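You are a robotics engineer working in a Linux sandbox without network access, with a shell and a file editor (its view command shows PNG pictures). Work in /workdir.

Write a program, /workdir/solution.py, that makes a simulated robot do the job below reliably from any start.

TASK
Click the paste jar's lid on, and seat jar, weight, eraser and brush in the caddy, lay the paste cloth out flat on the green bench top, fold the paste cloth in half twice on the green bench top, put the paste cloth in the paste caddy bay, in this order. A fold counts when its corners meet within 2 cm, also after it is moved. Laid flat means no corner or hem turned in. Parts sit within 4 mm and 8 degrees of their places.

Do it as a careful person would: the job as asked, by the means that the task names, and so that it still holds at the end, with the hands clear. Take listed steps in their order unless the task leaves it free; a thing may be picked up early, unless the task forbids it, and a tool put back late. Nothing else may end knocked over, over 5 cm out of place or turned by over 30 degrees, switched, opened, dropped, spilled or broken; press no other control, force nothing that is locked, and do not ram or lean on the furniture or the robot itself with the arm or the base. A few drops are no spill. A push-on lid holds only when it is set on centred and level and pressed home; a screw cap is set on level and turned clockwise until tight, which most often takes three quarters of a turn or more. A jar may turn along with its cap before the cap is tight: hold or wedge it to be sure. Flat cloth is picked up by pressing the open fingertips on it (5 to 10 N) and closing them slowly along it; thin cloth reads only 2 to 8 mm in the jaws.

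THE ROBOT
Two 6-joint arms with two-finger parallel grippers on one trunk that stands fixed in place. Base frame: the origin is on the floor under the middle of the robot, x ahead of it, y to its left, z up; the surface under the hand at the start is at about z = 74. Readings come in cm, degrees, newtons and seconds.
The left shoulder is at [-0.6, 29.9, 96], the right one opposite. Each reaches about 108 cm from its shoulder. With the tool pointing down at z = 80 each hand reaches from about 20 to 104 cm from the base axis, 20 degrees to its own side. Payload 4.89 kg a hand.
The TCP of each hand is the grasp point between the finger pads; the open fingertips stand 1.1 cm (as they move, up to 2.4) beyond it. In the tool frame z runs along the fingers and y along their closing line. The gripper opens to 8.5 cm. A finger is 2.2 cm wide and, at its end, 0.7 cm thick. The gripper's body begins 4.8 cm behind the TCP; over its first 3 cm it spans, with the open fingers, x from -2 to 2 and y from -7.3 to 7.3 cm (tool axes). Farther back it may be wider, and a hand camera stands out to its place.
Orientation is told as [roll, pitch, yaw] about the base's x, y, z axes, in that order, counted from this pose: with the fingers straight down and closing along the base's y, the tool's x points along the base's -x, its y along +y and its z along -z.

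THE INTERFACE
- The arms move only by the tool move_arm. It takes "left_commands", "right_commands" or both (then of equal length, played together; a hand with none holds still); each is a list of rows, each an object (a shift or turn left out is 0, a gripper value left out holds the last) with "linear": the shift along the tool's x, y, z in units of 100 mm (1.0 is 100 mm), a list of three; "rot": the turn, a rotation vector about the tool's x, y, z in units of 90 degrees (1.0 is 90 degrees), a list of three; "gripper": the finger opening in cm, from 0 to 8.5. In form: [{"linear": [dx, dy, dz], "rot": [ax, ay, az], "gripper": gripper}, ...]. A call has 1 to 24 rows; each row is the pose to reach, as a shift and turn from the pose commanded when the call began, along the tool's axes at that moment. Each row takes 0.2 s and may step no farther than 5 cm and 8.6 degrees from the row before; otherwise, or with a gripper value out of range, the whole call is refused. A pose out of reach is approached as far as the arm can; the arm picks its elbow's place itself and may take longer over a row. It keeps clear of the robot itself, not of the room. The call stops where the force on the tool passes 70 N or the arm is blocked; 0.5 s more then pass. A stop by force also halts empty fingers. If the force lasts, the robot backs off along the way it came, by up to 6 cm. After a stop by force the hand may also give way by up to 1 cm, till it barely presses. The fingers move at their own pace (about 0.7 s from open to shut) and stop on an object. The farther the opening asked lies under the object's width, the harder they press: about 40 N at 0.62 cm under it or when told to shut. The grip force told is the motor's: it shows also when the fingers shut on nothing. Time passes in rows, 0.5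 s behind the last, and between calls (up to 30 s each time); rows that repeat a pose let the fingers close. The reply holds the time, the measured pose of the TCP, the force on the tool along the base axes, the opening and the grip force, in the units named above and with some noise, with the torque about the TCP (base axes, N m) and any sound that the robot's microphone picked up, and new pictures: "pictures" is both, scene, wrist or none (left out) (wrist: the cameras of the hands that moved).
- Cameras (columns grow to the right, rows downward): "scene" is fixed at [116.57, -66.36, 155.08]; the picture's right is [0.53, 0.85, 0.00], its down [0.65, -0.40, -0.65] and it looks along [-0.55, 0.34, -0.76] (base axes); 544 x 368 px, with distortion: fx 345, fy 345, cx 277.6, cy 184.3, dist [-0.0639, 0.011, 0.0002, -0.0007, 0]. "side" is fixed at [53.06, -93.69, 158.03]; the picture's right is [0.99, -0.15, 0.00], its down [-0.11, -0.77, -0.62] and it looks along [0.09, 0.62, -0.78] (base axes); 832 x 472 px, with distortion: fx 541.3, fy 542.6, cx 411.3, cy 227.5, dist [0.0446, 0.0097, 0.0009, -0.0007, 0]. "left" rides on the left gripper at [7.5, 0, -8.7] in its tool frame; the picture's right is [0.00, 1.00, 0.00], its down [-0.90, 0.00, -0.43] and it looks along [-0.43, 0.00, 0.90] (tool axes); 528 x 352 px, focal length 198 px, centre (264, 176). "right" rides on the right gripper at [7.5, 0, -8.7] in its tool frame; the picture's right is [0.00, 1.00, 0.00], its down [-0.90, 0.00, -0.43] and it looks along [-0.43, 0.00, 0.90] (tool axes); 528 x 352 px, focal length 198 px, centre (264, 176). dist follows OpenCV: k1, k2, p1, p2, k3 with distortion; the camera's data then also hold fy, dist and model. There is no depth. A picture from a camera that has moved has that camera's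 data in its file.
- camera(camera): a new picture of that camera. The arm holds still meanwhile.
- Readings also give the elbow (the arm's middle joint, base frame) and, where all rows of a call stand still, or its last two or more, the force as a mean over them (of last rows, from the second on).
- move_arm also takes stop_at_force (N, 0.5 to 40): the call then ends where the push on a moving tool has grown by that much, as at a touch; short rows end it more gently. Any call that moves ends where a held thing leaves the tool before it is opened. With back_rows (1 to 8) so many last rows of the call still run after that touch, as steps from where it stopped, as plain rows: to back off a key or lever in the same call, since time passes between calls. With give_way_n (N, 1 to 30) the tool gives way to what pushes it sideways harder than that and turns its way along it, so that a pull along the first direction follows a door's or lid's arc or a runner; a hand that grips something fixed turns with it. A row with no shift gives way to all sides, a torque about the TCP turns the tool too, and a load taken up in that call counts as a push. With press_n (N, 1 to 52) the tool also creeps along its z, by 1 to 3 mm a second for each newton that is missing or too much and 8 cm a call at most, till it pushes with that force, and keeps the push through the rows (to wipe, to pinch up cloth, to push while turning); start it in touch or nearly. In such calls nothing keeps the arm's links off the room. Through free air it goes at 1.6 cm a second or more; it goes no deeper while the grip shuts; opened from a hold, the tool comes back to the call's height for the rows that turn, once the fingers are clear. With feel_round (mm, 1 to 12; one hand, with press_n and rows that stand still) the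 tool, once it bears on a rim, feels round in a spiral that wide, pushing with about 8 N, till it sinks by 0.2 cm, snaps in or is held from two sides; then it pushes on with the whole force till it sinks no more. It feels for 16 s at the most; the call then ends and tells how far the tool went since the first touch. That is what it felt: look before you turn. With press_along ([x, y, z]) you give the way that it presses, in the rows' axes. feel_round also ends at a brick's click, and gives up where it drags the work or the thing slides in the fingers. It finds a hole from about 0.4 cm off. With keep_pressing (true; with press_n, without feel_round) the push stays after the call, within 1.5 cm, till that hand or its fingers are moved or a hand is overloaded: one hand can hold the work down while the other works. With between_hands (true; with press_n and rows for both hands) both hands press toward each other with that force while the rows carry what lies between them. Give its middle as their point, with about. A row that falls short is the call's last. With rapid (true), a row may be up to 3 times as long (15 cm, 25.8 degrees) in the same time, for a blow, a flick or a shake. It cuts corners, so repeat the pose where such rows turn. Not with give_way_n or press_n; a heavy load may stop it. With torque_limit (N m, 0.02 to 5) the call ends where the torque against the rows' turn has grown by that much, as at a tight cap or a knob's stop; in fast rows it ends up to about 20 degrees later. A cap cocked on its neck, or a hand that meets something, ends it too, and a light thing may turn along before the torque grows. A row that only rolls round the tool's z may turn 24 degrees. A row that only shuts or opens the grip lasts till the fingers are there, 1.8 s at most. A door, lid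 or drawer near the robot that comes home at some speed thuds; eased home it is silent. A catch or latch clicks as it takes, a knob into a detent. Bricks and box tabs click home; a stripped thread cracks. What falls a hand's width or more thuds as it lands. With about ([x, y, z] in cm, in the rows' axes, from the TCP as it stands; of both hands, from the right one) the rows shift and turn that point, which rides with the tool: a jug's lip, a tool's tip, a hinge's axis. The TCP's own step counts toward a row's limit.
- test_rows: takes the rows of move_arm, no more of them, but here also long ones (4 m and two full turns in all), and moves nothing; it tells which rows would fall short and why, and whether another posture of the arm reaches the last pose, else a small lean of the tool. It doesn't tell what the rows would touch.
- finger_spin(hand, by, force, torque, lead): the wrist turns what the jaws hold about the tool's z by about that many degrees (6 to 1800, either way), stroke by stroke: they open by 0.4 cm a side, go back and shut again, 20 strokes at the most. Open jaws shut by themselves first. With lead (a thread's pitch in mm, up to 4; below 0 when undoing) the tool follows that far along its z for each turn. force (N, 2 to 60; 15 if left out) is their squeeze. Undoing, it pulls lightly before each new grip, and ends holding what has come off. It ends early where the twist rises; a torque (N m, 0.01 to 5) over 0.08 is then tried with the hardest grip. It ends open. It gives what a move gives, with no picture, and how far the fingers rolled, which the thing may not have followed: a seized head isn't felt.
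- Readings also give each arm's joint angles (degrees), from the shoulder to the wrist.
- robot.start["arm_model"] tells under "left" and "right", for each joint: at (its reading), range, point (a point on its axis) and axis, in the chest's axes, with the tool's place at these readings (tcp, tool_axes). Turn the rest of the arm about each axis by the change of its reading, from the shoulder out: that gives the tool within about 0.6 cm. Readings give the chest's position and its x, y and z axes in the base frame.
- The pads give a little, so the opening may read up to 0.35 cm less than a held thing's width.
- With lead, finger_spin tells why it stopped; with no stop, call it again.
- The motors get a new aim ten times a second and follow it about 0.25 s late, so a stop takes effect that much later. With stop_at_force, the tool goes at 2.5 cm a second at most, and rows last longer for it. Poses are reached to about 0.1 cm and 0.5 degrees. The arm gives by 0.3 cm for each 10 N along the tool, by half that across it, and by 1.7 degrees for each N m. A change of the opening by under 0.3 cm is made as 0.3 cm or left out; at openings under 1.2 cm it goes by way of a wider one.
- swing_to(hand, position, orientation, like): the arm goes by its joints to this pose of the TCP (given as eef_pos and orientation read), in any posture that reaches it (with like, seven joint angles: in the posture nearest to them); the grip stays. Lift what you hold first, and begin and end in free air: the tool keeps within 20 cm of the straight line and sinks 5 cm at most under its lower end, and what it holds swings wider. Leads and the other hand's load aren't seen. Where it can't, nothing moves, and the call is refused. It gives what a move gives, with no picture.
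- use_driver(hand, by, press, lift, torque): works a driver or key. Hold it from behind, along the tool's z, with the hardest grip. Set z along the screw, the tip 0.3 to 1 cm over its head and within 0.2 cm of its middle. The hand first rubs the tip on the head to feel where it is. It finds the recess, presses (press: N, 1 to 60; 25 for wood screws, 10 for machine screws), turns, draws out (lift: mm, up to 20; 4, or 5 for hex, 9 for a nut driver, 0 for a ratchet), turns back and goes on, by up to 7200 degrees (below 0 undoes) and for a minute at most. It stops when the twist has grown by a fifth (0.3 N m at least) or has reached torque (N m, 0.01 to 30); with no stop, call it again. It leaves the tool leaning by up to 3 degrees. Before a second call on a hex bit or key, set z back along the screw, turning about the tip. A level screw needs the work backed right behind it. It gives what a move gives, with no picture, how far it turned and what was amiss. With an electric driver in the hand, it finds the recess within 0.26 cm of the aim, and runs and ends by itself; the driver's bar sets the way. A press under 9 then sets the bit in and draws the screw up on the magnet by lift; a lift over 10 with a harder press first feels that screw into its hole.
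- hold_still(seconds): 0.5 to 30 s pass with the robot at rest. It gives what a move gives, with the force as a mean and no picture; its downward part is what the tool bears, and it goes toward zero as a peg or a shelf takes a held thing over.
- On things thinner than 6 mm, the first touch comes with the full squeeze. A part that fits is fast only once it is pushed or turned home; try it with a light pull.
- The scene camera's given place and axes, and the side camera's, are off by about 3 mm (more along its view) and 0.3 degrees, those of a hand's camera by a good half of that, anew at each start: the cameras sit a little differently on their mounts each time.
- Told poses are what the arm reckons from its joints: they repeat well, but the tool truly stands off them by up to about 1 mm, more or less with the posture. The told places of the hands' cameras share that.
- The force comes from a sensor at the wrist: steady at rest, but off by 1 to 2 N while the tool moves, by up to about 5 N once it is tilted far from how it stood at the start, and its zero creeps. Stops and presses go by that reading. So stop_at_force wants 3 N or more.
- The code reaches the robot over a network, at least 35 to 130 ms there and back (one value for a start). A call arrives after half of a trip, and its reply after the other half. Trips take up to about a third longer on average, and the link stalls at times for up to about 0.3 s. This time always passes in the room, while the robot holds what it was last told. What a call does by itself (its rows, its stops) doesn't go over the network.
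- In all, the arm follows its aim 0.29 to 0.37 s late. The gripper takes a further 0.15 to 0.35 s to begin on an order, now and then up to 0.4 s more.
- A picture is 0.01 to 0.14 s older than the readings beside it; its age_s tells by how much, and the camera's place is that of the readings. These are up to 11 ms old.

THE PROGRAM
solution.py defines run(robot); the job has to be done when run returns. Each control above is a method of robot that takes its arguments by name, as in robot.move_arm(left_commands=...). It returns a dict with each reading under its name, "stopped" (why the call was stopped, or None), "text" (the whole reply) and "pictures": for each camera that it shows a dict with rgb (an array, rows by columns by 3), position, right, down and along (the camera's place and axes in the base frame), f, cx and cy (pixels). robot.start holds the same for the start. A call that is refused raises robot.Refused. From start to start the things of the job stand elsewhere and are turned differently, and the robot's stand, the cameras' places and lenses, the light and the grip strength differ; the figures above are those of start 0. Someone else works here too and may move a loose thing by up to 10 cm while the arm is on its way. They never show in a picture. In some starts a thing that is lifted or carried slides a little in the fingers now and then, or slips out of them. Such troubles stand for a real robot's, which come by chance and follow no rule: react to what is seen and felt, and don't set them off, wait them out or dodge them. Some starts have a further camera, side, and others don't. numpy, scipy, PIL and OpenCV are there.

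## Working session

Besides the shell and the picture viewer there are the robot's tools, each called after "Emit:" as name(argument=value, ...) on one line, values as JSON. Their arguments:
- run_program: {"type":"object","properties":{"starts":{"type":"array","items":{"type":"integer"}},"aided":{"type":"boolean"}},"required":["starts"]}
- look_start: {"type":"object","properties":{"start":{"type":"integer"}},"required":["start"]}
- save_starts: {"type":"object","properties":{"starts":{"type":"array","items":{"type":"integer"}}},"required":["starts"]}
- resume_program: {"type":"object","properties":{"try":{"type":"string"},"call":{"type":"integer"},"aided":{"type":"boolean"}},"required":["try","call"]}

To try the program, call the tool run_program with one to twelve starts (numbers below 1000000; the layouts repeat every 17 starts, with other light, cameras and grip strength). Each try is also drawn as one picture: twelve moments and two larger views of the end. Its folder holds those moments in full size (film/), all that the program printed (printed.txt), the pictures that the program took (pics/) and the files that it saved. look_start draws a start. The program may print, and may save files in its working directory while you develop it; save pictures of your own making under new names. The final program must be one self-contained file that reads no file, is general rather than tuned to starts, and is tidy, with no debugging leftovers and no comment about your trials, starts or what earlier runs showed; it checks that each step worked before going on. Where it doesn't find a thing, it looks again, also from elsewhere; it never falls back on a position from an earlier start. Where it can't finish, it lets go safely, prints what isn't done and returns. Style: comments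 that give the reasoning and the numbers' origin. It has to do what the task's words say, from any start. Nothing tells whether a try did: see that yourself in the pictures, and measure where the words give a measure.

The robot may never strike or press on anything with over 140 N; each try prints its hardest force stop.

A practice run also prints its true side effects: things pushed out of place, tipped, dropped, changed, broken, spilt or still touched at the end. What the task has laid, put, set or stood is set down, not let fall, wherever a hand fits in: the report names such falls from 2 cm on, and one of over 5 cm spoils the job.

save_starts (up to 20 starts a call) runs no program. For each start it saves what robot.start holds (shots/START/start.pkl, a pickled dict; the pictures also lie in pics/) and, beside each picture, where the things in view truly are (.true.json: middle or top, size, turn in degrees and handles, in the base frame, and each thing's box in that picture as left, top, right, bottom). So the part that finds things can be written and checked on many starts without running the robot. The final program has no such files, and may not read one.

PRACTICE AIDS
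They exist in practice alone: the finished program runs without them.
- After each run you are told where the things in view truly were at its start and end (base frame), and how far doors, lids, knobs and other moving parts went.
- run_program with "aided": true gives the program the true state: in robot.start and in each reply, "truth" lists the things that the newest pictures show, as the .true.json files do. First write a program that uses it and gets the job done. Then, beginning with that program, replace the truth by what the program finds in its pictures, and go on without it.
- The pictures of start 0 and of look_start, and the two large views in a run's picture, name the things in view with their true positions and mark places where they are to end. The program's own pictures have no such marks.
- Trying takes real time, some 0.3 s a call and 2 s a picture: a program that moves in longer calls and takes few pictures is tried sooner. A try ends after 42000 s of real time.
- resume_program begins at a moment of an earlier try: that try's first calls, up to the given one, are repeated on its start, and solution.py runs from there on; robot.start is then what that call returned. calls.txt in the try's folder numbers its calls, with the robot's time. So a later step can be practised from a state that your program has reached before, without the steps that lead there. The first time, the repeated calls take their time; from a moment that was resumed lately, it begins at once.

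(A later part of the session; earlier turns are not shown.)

```bash
cd /workdir && for s in 5 9 1 2 3 10 11; do echo "== $s"; grep -v -E '^(SET|press|hang|moved)' runs/017_start$s/log.txt | cut -c1-130; done; grep -h -E '^(press|moved)' runs/017_start*/log.txt; grep -E '^SET' runs/017_start{0,5}/log.txt | cut -c14-
```

```text
== 5
  STOP 2.3 stopped in row 9 (left hand): the arm was blocked (forearm on something outside); the commanded pose
  STOP 91.8 stopped in row 2 (left hand): the arm was blocked (forearm on something outside); the commanded pose
  STOP 135.2 stopped in row 2 (left hand): the arm was blocked (forearm on something outside); the commanded pose
laid #78 [[17.7 -21.3 0.3] [21.3 -37.7 0.2] [11.6 -41.4 1.1] [2.4 -29.7 0.1]] 0.59 3.5
pinch t 154.0 left [  5.8 -28.4  77.7] -55 [ 6. -8.] F [-0.4, -0.1, -0.6] w 0.27
pinch t 154.0 right [ 14.2 -40.6  78. ] -55 [0. 0.] F [-0.2, -0.7, 0.2] w 3.23
pinched #85 [[15.6 -20.3 0.7] [19.0 -37.0 1.1] [13.4 -41.2 1.3] [3.9 -27.4 0.1]] 0.5 4.4
  SHORT 164.6 left hand out of reach, approached as far as the arm can: row 5 (row 5: the arm would meet the other arm; short by 0
ABORT the left hand could not get where it was needed
== 9
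  STOP 3.3 stopped in row 10 (left hand): the arm was blocked (forearm on something outside); the commanded pos
  STOP 75.8 stopped in row 4 (right hand): it sank and bears again, or is held from two sides; the commanded pos
  STOP 95.2 stopped in row 4 (right hand): it sank and bears again, or is held from two sides; the commanded pos
  STOP 116.4 stopped in row 3 (left hand): the arm was blocked (forearm on something outside); the commanded pose
  STOP 157.8 stopped in row 3 (left hand): the arm was blocked; the commanded pose is now the measured one
laid #81 [[16.4 -23.5 0.7] [22.0 -38.9 0.2] [15.1 -49.1 0.6] [1.9 -35.4 0.1]] 0.69 3.4
pinch t 177.5 left [  4.9 -33.8  77.8] -46 [ 6. -6.] F [-0.1, -0.4, 0.2] w 0.29
pinch t 177.5 right [ 18.8 -47.9  77.8] -46 [-0. -0.] F [-0.2, 0.5, -0.5] w 0.24
pinched #88 [[15.2 -24.2 0.7] [21.3 -39.6 0.2] [16.5 -47.5 0.9] [3.5 -34.1 0.1]] 0.59 3.4
down #94 [[2.8 -25.2 0.1] [15.5 -27.7 0.2] [21.3 -47.0 0.8] [3.1 -46.3 0.1]] 0.69 3.4
  SHORT 195.0 left hand out of reach, approached as far as the arm can: row 1 (row 1: the arm would meet the other arm; short by 3
ABORT the left hand could not get where it was needed
== 1
laid #16 [[25.3 -47.1 0.2] [23.6 -64.1 0.2] [20.6 -80.4 0.5] [4.6 -61.2 0.1]] 0.76 4.9
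pinch t 59.1 left [  8.2 -59.9  77.6] -51 [0. 0.] F [0.0, 0.2, -0.3] w 0.27
pinch t 59.1 right [ 22.5 -77.2  77.7] -50 [ 0. -0.] F [0.2, -0.2, -0.7] w 0.27
pinched #23 [[23.4 -47.3 0.1] [22.7 -64.5 0.2] [22.4 -79.0 0.1] [6.3 -59.7 0.1]] 0.68 3.3
down #29 [[1.0 -51.1 0.1] [25.8 -51.1 1.7] [26.1 -72.8 0.1] [1.6 -72.2 0.1]] 0.86 3.2
  SHORT 76.4 left hand out of reach, approached as far as the arm can: row 2 (row 2: joint 3 at its end (1 is at the shoulder); sh
ABORT the left hand could not get where it was needed
== 2
  STOP 74.7 stopped in row 4 (left hand): it sank and bears again, or is held from two sides; the commanded pose
laid #72 [[20.9 -47.9 0.1] [24.0 -64.8 0.2] [15.3 -72.9 0.1] [4.4 -66.5 0.4]] 0.61 3.7
  SHORT 137.9 left hand out of reach, approached as far as the arm can: row 18 (row 18: the arm would meet the other arm; short by
ABORT the left hand could not get where it was needed
== 3
laid #16 [[21.6 -52.2 0.6] [23.8 -64.4 0.2] [22.1 -81.0 0.3] [5.8 -62.2 0.1]] 0.66 4.2
pinch t 55.9 left [  8.8 -61.2  77.7] -49 [-0. -0.] F [-0.4, -0.2, 0.1] w 0.27
pinch t 55.9 right [ 23.5 -78.2  77.6] -49 [0. 0.] F [0.1, 0.2, -0.5] w 0.17
pinched #23 [[19.8 -52.5 0.7] [22.6 -64.9 0.2] [23.0 -79.8 1.1] [7.2 -61.0 0.1]] 0.57 3.7
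down #29 [[2.1 -50.9 0.1] [27.1 -52.6 0.9] [25.4 -72.7 0.1] [1.3 -72.6 0.1]] 0.85 3.0
  SHORT 75.4 left hand out of reach, approached as far as the arm can: row 2 (row 2: joint 3 at its end (1 is at the shoulder); sh
ABORT the left hand could not get where it was needed
== 10
  STOP 79.5 stopped in row 4 (left hand): it sank and bears again, or is held from two sides; the commanded pose
  SHORT 129.7 left hand out of reach, approached as far as the arm can: row 2 (row 2: joint 3 at its end (1 is at the shoulder); s
ABORT the left hand could not get where it was needed
== 11
laid #16 [[21.2 -49.8 0.7] [22.1 -63.8 0.2] [19.7 -78.9 0.4] [5.1 -59.3 0.3]] 0.68 4.3
pinch t 60.8 left [  8.7 -58.3  77.7] -53 [0. 0.] F [0.0, 0.0, -0.4] w 0.29
pinch t 60.8 right [ 21.8 -75.9  77.7] -53 [-0. -0.] F [0.5, 0.4, -0.1] w 0.29
pinched #23 [[19.4 -49.9 0.6] [21.1 -64.2 0.2] [21.8 -77.7 0.4] [6.9 -57.9 0.1]] 0.6 3.6
  SHORT 64.4 right hand out of reach, approached as far as the arm can: row 8 (row 8: the arm would meet the other arm; short by 3
ABORT the left hand could not get where it was needed
press 0.3 0.09 [-5.8, -2.3, 26.1] ['the left forearm leant on something, up to 9 N', 'heard: snap', 'stops so far: 1']
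press 0.27 0.1 [-6.3, -2.6, 26.5] ['heard: snap']
moved weight [-3.   3.3]
moved weight [-2.5  2.7]
press 0.22 -0.1 [-5.4, 0.8, 25.2] ['heard: snap', 'stops so far: 1']
press 0.31 0.09 [-6.3, -1.5, 25.7] ['heard: snap', 'stops so far: 1']
press 0.21 -0.21 [-4.7, -1.6, 24.6] ['heard: snap']
press 0.26 -0.22 [-4.8, -0.8, 22.7] ['the left forearm leant on something, up to 4 N', 'heard: snap', 'stops so far: 1']
press 0.24 -0.36 [-2.6, -0.8, 20.0] ['the left forearm leant on something, up to 5 N', 'heard: snap', 'stops so far: 1']
press 0.27 -0.3 [-1.3, -0.7, 20.1] ['the left forearm leant on something, up to 10 N', 'heard: snap', 'stops so far: 1']
press 0.18 -0.26 [-4.2, 0.9, 22.9] ['heard: snap', 'stops so far: 1']
t0/log.txt:SET lid 0.3 [0.07 0.07 0.7 ] [78.1, 79.3] 0 [0. 0.]
t0/log.txt:SET jar 0.02 [-0.07  0.02  2.4 ] [74.8, 79.6] 0 [0. 0.]
t0/log.txt:SET weight 1.12 [-0.39 -0.05  2.1 ] [74.8, 79.1] 0 [-0.3 -0.2]
t0/log.txt:SET eraser 1.22 [-0.38  0.02  1.9 ] [74.8, 78.7] 28 [-0.3 -0.2]
t0/log.txt:SET brush 0.54 [ 0.08 -0.02  0.6 ] [76.2, 77.5] 0 [-0.3 -0.1]
t5/log.txt:SET lid 0.24 [0.07 0.07 0.7 ] [78.1, 79.3] 0 [0. 0.]
t5/log.txt:SET jar -0.02 [0.07 0.02 2.4 ] [74.8, 79.6] 0 [0. 0.]
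t5/log.txt:SET weight -0.58 [-20.4  -24.16   1.4 ] [74.0, 78.3] 0 [ 0.1 -0.2]
t5/log.txt:SET eraser -0.04 [-0.02 -0.05  1.4 ] [74.8, 77.6] 0 [ 0.1 -0.2]
t5/log.txt:SET brush 0.02 [0.01 0.05 0.6 ] [76.2, 77.5] 0 [ 0.1 -0.2]
```

```bash
cd /workdir && ls -la . dev dev/src runs | head -150
```

```text
.:
total 80
drwxr-xr-x   8 agent agent  4096 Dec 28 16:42 .
drwxr-xr-x  22 root  root   4096 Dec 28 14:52 ..
drwxr-xr-x   2 agent agent  4096 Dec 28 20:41 __pycache__
drwxr-xr-x   3 agent agent  4096 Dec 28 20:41 dev
-rwxr-xr-x   1 agent agent    83 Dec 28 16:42 mk.sh
drwxr-xr-x   2 agent agent  4096 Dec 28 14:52 pics
drwxr-xr-x 100 agent agent  4096 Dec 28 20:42 runs
drwxr-xr-x  19 agent agent  4096 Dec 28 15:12 shots
-rw-r--r--   1 agent agent 35600 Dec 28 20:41 solution.py
drwxr-xr-x   3 agent agent  4096 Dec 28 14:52 start0

dev:
total 2200
drwxr-xr-x 3 agent agent    4096 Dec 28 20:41 .
drwxr-xr-x 8 agent agent    4096 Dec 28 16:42 ..
-rw-r--r-- 1 agent agent    7700 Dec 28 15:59 base.py
-rw-r--r-- 1 agent agent    4546 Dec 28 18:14 cl.py
-rw-r--r-- 1 agent agent    1658 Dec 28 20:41 dry.py
-rw-r--r-- 1 agent agent    2076 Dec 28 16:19 e1.py
-rw-r--r-- 1 agent agent    4698 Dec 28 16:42 e2.py
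-rw-r--r-- 1 agent agent    2476 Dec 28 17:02 e3.py
-rw-r--r-- 1 agent agent    2399 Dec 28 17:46 e4.py
-rw-r--r-- 1 agent agent    3965 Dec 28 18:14 e5.py
-rw-r--r-- 1 agent agent    4531 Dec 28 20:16 e6.py
-rw-r--r-- 1 agent agent    2409 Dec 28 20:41 e7.py
-rw-r--r-- 1 agent agent    1332 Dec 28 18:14 fake.py
-rw-r--r-- 1 agent agent 1613281 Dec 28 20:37 m1.png
-rw-r--r-- 1 agent agent  542005 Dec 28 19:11 m2.png
-rw-r--r-- 1 agent agent     933 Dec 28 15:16 mont.py
-rw-r--r-- 1 agent agent    3805 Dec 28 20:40 parts_dev.py
-rw-r--r-- 1 agent agent    3189 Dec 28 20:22 show.py
drwxr-xr-x 2 agent agent    4096 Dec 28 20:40 src
-rw-r--r-- 1 agent agent     990 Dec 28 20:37 t_cloth.py
-rw-r--r-- 1 agent agent    1859 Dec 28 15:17 u.py

dev/src:
total 48
drwxr-xr-x 2 agent agent  4096 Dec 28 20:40 .
drwxr-xr-x 3 agent agent  4096 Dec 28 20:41 ..
-rw-r--r-- 1 agent agent  1578 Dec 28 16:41 a_geom.py
-rw-r--r-- 1 agent agent  9047 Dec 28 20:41 b_rig.py
-rw-r--r-- 1 agent agent  4271 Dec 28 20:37 c_view.py
-rw-r--r-- 1 agent agent 11914 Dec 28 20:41 e_cloth.py
-rw-r--r-- 1 agent agent  2576 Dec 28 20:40 x_dev.py

runs:
total 400
drwxr-xr-x 100 agent agent 4096 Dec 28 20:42 .
drwxr-xr-x   8 agent agent 4096 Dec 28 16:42 ..
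drwxr-xr-x   4 agent agent 4096 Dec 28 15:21 002_start0
drwxr-xr-x   4 agent agent 4096 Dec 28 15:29 003_start0
drwxr-xr-x   4 agent agent 4096 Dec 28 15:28 003_start12
drwxr-xr-x   4 agent agent 4096 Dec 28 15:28 003_start4
drwxr-xr-x   4 agent agent 4096 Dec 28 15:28 003_start8
drwxr-xr-x   4 agent agent 4096 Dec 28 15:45 004_start106
drwxr-xr-x   4 agent agent 4096 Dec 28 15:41 004_start123
drwxr-xr-x   4 agent agent 4096 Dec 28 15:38 004_start140
drwxr-xr-x   4 agent agent 4096 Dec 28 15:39 004_start157
drwxr-xr-x   4 agent agent 4096 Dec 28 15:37 004_start174
drwxr-xr-x   4 agent agent 4096 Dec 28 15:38 004_start191
drwxr-xr-x   4 agent agent 4096 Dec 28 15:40 004_start21
drwxr-xr-x   4 agent agent 4096 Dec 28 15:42 004_start38
drwxr-xr-x   4 agent agent 4096 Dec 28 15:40 004_start4
drwxr-xr-x   4 agent agent 4096 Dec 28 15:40 004_start55
drwxr-xr-x   4 agent agent 4096 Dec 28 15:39 004_start72
drwxr-xr-x   4 agent agent 4096 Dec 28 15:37 004_start89
drwxr-xr-x   4 agent agent 4096 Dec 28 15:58 005_start191
drwxr-xr-x   4 agent agent 4096 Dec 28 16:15 006_start106
drwxr-xr-x   4 agent agent 4096 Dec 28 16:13 006_start123
drwxr-xr-x   4 agent agent 4096 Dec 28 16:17 006_start140
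drwxr-xr-x   4 agent agent 4096 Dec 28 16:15 006_start157
drwxr-xr-x   4 agent agent 4096 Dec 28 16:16 006_start174
drwxr-xr-x   4 agent agent 4096 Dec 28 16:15 006_start191
drwxr-xr-x   4 agent agent 4096 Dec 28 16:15 006_start21
drwxr-xr-x   4 agent agent 4096 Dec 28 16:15 006_start38
drwxr-xr-x   4 agent agent 4096 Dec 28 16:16 006_start4
drwxr-xr-x   4 agent agent 4096 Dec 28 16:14 006_start55
drwxr-xr-x   4 agent agent 4096 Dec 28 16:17 006_start72
drwxr-xr-x   4 agent agent 4096 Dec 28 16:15 006_start89
drwxr-xr-x   4 agent agent 4096 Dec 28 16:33 007_start106
drwxr-xr-x   4 agent agent 4096 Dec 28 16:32 007_start123
drwxr-xr-x   4 agent agent 4096 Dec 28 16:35 007_start140
drwxr-xr-x   4 agent agent 4096 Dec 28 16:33 007_start174
drwxr-xr-x   4 agent agent 4096 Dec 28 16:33 007_start21
drwxr-xr-x   4 agent agent 4096 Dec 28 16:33 007_start4
drwxr-xr-x   4 agent agent 4096 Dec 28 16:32 007_start55
drwxr-xr-x   4 agent agent 4096 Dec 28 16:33 007_start72
drwxr-xr-x   4 agent agent 4096 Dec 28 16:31 007_start89
drwxr-xr-x   4 agent agent 4096 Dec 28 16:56 008_start0
drwxr-xr-x   4 agent agent 4096 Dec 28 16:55 008_start1
drwxr-xr-x   4 agent agent 4096 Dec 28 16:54 008_start10
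drwxr-xr-x   4 agent agent 4096 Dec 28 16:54 008_start11
drwxr-xr-x   4 agent agent 4096 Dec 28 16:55 008_start12
drwxr-xr-x   4 agent agent 4096 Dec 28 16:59 008_start13
drwxr-xr-x   4 agent agent 4096 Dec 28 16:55 008_start19
drwxr-xr-x   4 agent agent 4096 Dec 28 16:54 008_start2
drwxr-xr-x   4 agent agent 4096 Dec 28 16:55 008_start3
drwxr-xr-x   4 agent agent 4096 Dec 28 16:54 008_start4
drwxr-xr-x   4 agent agent 4096 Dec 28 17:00 008_start5
drwxr-xr-x   4 agent agent 4096 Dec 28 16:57 008_start8
drwxr-xr-x   4 agent agent 4096 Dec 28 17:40 009_start123
drwxr-xr-x   4 agent agent 4096 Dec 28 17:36 009_start140
drwxr-xr-x   4 agent agent 4096 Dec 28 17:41 009_start174
drwxr-xr-x   4 agent agent 4096 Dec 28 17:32 009_start21
drwxr-xr-x   4 agent agent 4096 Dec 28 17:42 009_start4
drwxr-xr-x   4 agent agent 4096 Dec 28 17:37 009_start55
drwxr-xr-x   4 agent agent 4096 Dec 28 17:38 009_start72
drwxr-xr-x   4 agent agent 4096 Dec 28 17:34 009_start89
drwxr-xr-x   4 agent agent 4096 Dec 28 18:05 010_start1
drwxr-xr-x   4 agent agent 4096 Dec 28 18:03 010_start10
drwxr-xr-x   4 agent agent 4096 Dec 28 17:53 010_start11
drwxr-xr-x   4 agent agent 4096 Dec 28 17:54 010_start18
drwxr-xr-x   4 agent agent 4096 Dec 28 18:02 010_start19
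drwxr-xr-x   4 agent agent 4096 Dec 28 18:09 010_start2
drwxr-xr-x   4 agent agent 4096 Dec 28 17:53 010_start20
drwxr-xr-x   4 agent agent 4096 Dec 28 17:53 010_start27
drwxr-xr-x   4 agent agent 4096 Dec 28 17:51 010_start28
drwxr-xr-x   4 agent agent 4096 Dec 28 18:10 010_start3
drwxr-xr-x   4 agent agent 4096 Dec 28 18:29 011_start0
drwxr-xr-x   4 agent agent 4096 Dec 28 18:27 011_start1
drwxr-xr-x   4 agent agent 4096 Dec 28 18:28 011_start10
drwxr-xr-x   4 agent agent 4096 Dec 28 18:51 011_start11
drwxr-xr-x   4 agent agent 4096 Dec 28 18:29 011_start12
drwxr-xr-x   4 agent agent 4096 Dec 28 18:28 011_start13
drwxr-xr-x   4 agent agent 4096 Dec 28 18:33 011_start2
drwxr-xr-x   4 agent agent 4096 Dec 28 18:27 011_start3
drwxr-xr-x   4 agent agent 4096 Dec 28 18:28 011_start4
drwxr-xr-x   4 agent agent 4096 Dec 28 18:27 011_start5
drwxr-xr-x   4 agent agent 4096 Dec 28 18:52 011_start8
drwxr-xr-x   4 agent agent 4096 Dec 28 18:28 011_start9
drwxr-xr-x   4 agent agent 4096 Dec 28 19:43 012_start11
drwxr-xr-x   4 agent agent 4096 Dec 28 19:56 013_start11
drwxr-xr-x   4 agent agent 4096 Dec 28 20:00 014_start11
drwxr-xr-x   4 agent agent 4096 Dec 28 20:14 015_start11
drwxr-xr-x   4 agent agent 4096 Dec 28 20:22 016_start11
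drwxr-xr-x   4 agent agent 4096 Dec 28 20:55 017_start0
drwxr-xr-x   4 agent agent 4096 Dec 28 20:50 017_start1
drwxr-xr-x   4 agent agent 4096 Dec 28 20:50 017_start10
drwxr-xr-x   4 agent agent 4096 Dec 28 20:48 017_start11
drwxr-xr-x   4 agent agent 4096 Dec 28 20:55 017_start12
drwxr-xr-x   4 agent agent 4096 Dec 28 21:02 017_start13
drwxr-xr-x   4 agent agent 4096 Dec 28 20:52 017_start2
drwxr-xr-x   4 agent agent 4096 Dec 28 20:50 017_start3
drwxr-xr-x   4 agent agent 4096 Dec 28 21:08 017_start4
drwxr-xr-x   4 agent agent 4096 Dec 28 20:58 017_start5
drwxr-xr-x   4 agent agent 4096 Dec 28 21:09 017_start8
drwxr-xr-x   4 agent agent 4096 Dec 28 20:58 017_start9
```

```bash
cd /workdir && cat dev/src/a_geom.py dev/src/b_rig.py
```

```text
import cv2
import numpy as np
from scipy import ndimage
from scipy.optimize import least_squares
from scipy.spatial.transform import Rotation

# ---------------------------------------------------------------- geometry

DOWN = np.diag([-1.0, 1.0, -1.0])   # tool axes at orientation [0, 0, 0], from the interface


def wrap(a, period=360):
    return (a + period / 2) % period - period / 2


def bearing(v):
    return float(np.degrees(np.arctan2(v[1], v[0])))


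def unit(a):
    return np.array([np.cos(np.radians(a)), np.sin(np.radians(a))])


def norm(v):
    return float(np.linalg.norm(v))


def at(xy, z):
    return np.array([xy[0], xy[1], z], float)


def spin(a):
    return Rotation.from_euler("z", a, degrees=True).as_matrix()


def turned(xy, a):
    return np.asarray(xy, float) @ spin(a)[:2, :2].T


def tool(yaw, lean=(0.0, 0.0)):
    """Tool axes. The jaws close along yaw + 90 and the camera sits at yaw + 180; lean is a
    level vector, in degrees, that tells where the fingers point off the vertical."""
    tip = Rotation.from_rotvec([lean[1], -lean[0], 0.0], degrees=True).as_matrix()
    return tip @ spin(yaw) @ DOWN


def yaw_and_lean(axes):
    z = axes[:, 2]
    off = norm(z[:2])
    lean = z[:2] / max(off, 1e-9) * np.degrees(np.arctan2(off, -z[2]))
    upright = (tool(0, lean) @ DOWN).T @ axes
    return bearing(-upright[:, 0]), lean


def tip_length(opening):
    """How far the fingertips stand beyond the TCP: the jaws swing on links (felt on the bench)."""
    return float(np.interp(opening, [0, 3, 5, 7, 8.5], [2.4, 2.35, 2.15, 1.7, 1.1]))


# ---------------------------------------------------------------- the arms

OTHER = {"left": "right", "right": "left"}


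class Trouble(Exception):
    """A step that could not be done; the message says which."""


class Rig:
    """The robot, commanded by absolute poses (TCP, tool axes) in a frame of the caller's choice."""

    # Lengths from robot.start["arm_model"]: TCP to wrist, the wrist's two offsets, and the
    # 81.7 cm of upper arm plus forearm, less a margin that keeps the elbow from locking.
    HAND, SIDE_OFFSET, WRIST_OFFSET, SPAN = 24.2, 13.4, 10.0, 80.3

    def __init__(self, robot):
        self.robot = robot
        self.last = dict(robot.start)
        self.origin, self.axes = np.zeros(3), np.eye(3)

    def local(self, point):
        return (np.asarray(point, float) - self.origin) @ self.axes

    def shoulder(self, hand):
        in_chest = np.array(self.robot.start["arm_model"][hand]["point"][0])
        return self.local(self.robot.start["chest position"] + in_chest @ self.robot.start["chest axes"])

    def pose(self, hand):
        turn = Rotation.from_euler("xyz", self.last[hand + "_orientation"], degrees=True)
        return self.local(self.last[hand + "_eef_pos"]), self.axes.T @ turn.as_matrix() @ DOWN

    def width(self, hand):
        return self.last[hand + "_grip_width"]

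    def call(self, control, **arguments):
        reply = getattr(self.robot, control)(**arguments)
        self.last.update(reply)
        return reply

    # -- reach

    def heading(self, hand, point, axes=DOWN):
        """Bearing of the arm's plane, which passes the wrist on the outer side."""
        wrist = point - self.HAND * axes[:, 2] - self.shoulder(hand)
        aside = np.degrees(np.arcsin(min(1.0, self.SIDE_OFFSET / norm(wrist[:2]))))
        return bearing(wrist) + (aside if hand == "left" else -aside)

    def stretch(self, hand, point, axes):
        """The distance that upper arm and forearm must span for this pose."""
        plane = np.array([at(unit(self.heading(hand, point, axes)), 0), [0, 0, 1]])
        wrist = plane @ (point - self.HAND * axes[:, 2] - self.shoulder(hand))
        z = plane @ axes[:, 2]
        return norm(wrist - self.WRIST_OFFSET * np.array([-z[1], z[0]]) / norm(z))

    def outward(self, hand, point):
        return bearing(np.asarray(point)[:2] - self.shoulder(hand)[:2])

    def least_lean(self, hand, points, yaw, toward=None):
        """The smallest lean toward this bearing that brings all points within reach."""
        points = np.atleast_2d(points)
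        way = unit(self.outward(hand, points.mean(0)) if toward is None else toward)
        for size in range(0, 60, 2):
            if all(self.stretch(hand, p, tool(yaw, size * way)) < self.SPAN for p in points):
                break
        return size * way

    def level_jaws(self, hand, tip, yaw, opening=0.0, spare=0.0):
        """A pose with the fingertips at tip, leaning for reach only about the closing line, so
        that both tips stay equally low. 1.1 cm is half a finger's width."""
        way = unit(yaw) * np.sign(unit(yaw) @ unit(self.outward(hand, tip)))
        for size in range(0, 46, 2):
            axes = tool(yaw, size * way)
            point = tip - tip_length(opening) * axes[:, 2] + [0, 0, 1.1 * abs(axes[2, 0])]
            if self.stretch(hand, point, axes) < self.SPAN - spare:
                break
        return point, axes

    def reaching(self, hand, point, yaw, toward=None):
        point = np.asarray(point, float)
        return point, tool(yaw, self.least_lean(hand, point, yaw, toward))

    def facing(self, hand, point, line):
        """Of the two yaws along this line, the one with the camera on the robot's side."""
        ahead = self.heading(hand, at(point, 80))
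        return ahead + wrap(line - ahead, 180)

    # -- motion

    def _yaw_change(self, hand, start, end):
        """The last joint stops at 175 degrees from the arm's heading, so go round the other way."""
        headings = [self.heading(hand, *pose) for pose in (start, end)]
        rolls = [wrap(yaw_and_lean(pose[1])[0] - h) for pose, h in zip((start, end), headings)]
        return rolls[1] - rolls[0] + wrap(headings[1] - headings[0])

    def _sample(self, paths, step, turn):
        """Cuts the hands' ways into equally many poses, no farther apart than step and turn."""
        now = {hand: self.pose(hand) for hand in paths}
        poses = {hand: [] for hand in paths}
        for goals in zip(*paths.values()):
            legs, count = {}, 1
            for hand, (point, axes) in zip(paths, goals):
                start = now[hand]
                now[hand] = end = (np.asarray(point, float), start[1] if axes is None else axes)
                (yaw, lean), (_, end_lean) = yaw_and_lean(start[1]), yaw_and_lean(end[1])
                swing = self._yaw_change(hand, start, end)
                legs[hand] = start[0], end[0] - start[0], yaw, swing, lean, end_lean - lean
                need = max(norm(end[0] - start[0]) / step, (abs(swing) + norm(end_lean - lean)) / turn)
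                count = max(count, int(np.ceil(need)))
            for hand, (p, shift, yaw, swing, lean, tip) in legs.items():
                poses[hand] += [(p + s * shift, tool(yaw + s * swing, lean + s * tip))
                                for s in np.arange(1, count + 1) / count]
        return poses

    def move(self, paths, step=4.5, turn=8.0, grip=None, **options):
        """Moves each hand of paths through its list of (point, axes or None to keep them)."""
        poses = self._sample(paths, step, turn)
        for first in range(0, len(next(iter(poses.values()))), 24):
            for hand in paths:
                here, frame = self.pose(hand)
                options[hand + "_commands"] = [
                    {"linear": ((point - here) @ frame / 10).tolist(),
                     "rot": (Rotation.from_matrix(frame.T @ axes).as_rotvec(degrees=True) / 90).tolist(),
                     **({} if grip is None else {"gripper": float(grip)})}
                    for point, axes in poses[hand][first:first + 24]]
            reply = self.call("move_arm", **options)
            if reply["stopped"]:
                break
            for hand in paths:
                point, axes = poses[hand][first:first + 24][-1]
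                if "press_n" not in options and norm(self.pose(hand)[0] - point) > 1.5:
                    raise Trouble(f"the {hand} hand could not get where it was needed")
        return reply

    def go(self, hand, *path, **options):
        return self.move({hand: path}, **options)

    def shift(self, hand, by, **options):
        return self.go(hand, (self.pose(hand)[0] + by, None), **options)

    def grip(self, hands, opening, **options):
        """Two rows that stand still, so that the fingers arrive."""
        for hand in [hands] if isinstance(hands, str) else hands:
            options[hand + "_commands"] = [{"gripper": float(opening)}] * 2
        return self.call("move_arm", **options)

    def travel(self, hand, point, axes, clear, **options):
        """Goes up to the height clear, across, and down to the pose."""
        here, now = self.pose(hand)
        path = [(at(here, clear), now)] if here[2] < clear - 0.5 else []
        if point[2] < clear - 0.5:
            path.append((at(point, clear), axes))
        return self.go(hand, *path, (point, axes), **options)

    def within_reach(self, hand, point, axes):
        """The pose, drawn toward the shoulder as far as need be."""
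        point = np.array(point, float)
        while self.stretch(hand, point, axes) > self.SPAN:
            point[:2] -= 0.5 * unit(self.outward(hand, point))
        return point, axes

    def park(self, hand):
        """Out to the hand's own side and 26 cm over the bench, clear of the other arm's work."""
        shoulder, other = self.shoulder(hand), self.shoulder(OTHER[hand])
        side = bearing(shoulder - other)
        ahead = side + (-90 if hand == "left" else 90)
        point = at(shoulder[:2] + 52 * unit(ahead + wrap(side - ahead) / 6), 100)
        if norm(point - self.pose(hand)[0]) > 2:
            self.travel(hand, point, tool(self.heading(hand, point)), 92)

    def view(self, hand, place, height=100, yaw=None):
        """A picture from over a place, with the open fingers just beyond it."""
        yaw = self.heading(hand, at(place, height)) if yaw is None else yaw
        point = at(np.asarray(place)[:2] + 3 * unit(yaw), height)
        self.travel(hand, *self.within_reach(hand, point, tool(yaw)), min(height, 86), grip=8.5)
        return self.picture(hand)

    def plumb(self, hand):
        """Straight down, in the tool's axes."""
        return (-self.pose(hand)[1][2]).tolist()

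    def picture(self, camera):
        shot = dict(self.call("camera", camera=camera)["pictures"][camera])
        shot["position"] = self.local(shot["position"])
        for axis in ("right", "down", "along"):
            shot[axis] = np.asarray(shot[axis]) @ self.axes
        return shot
```

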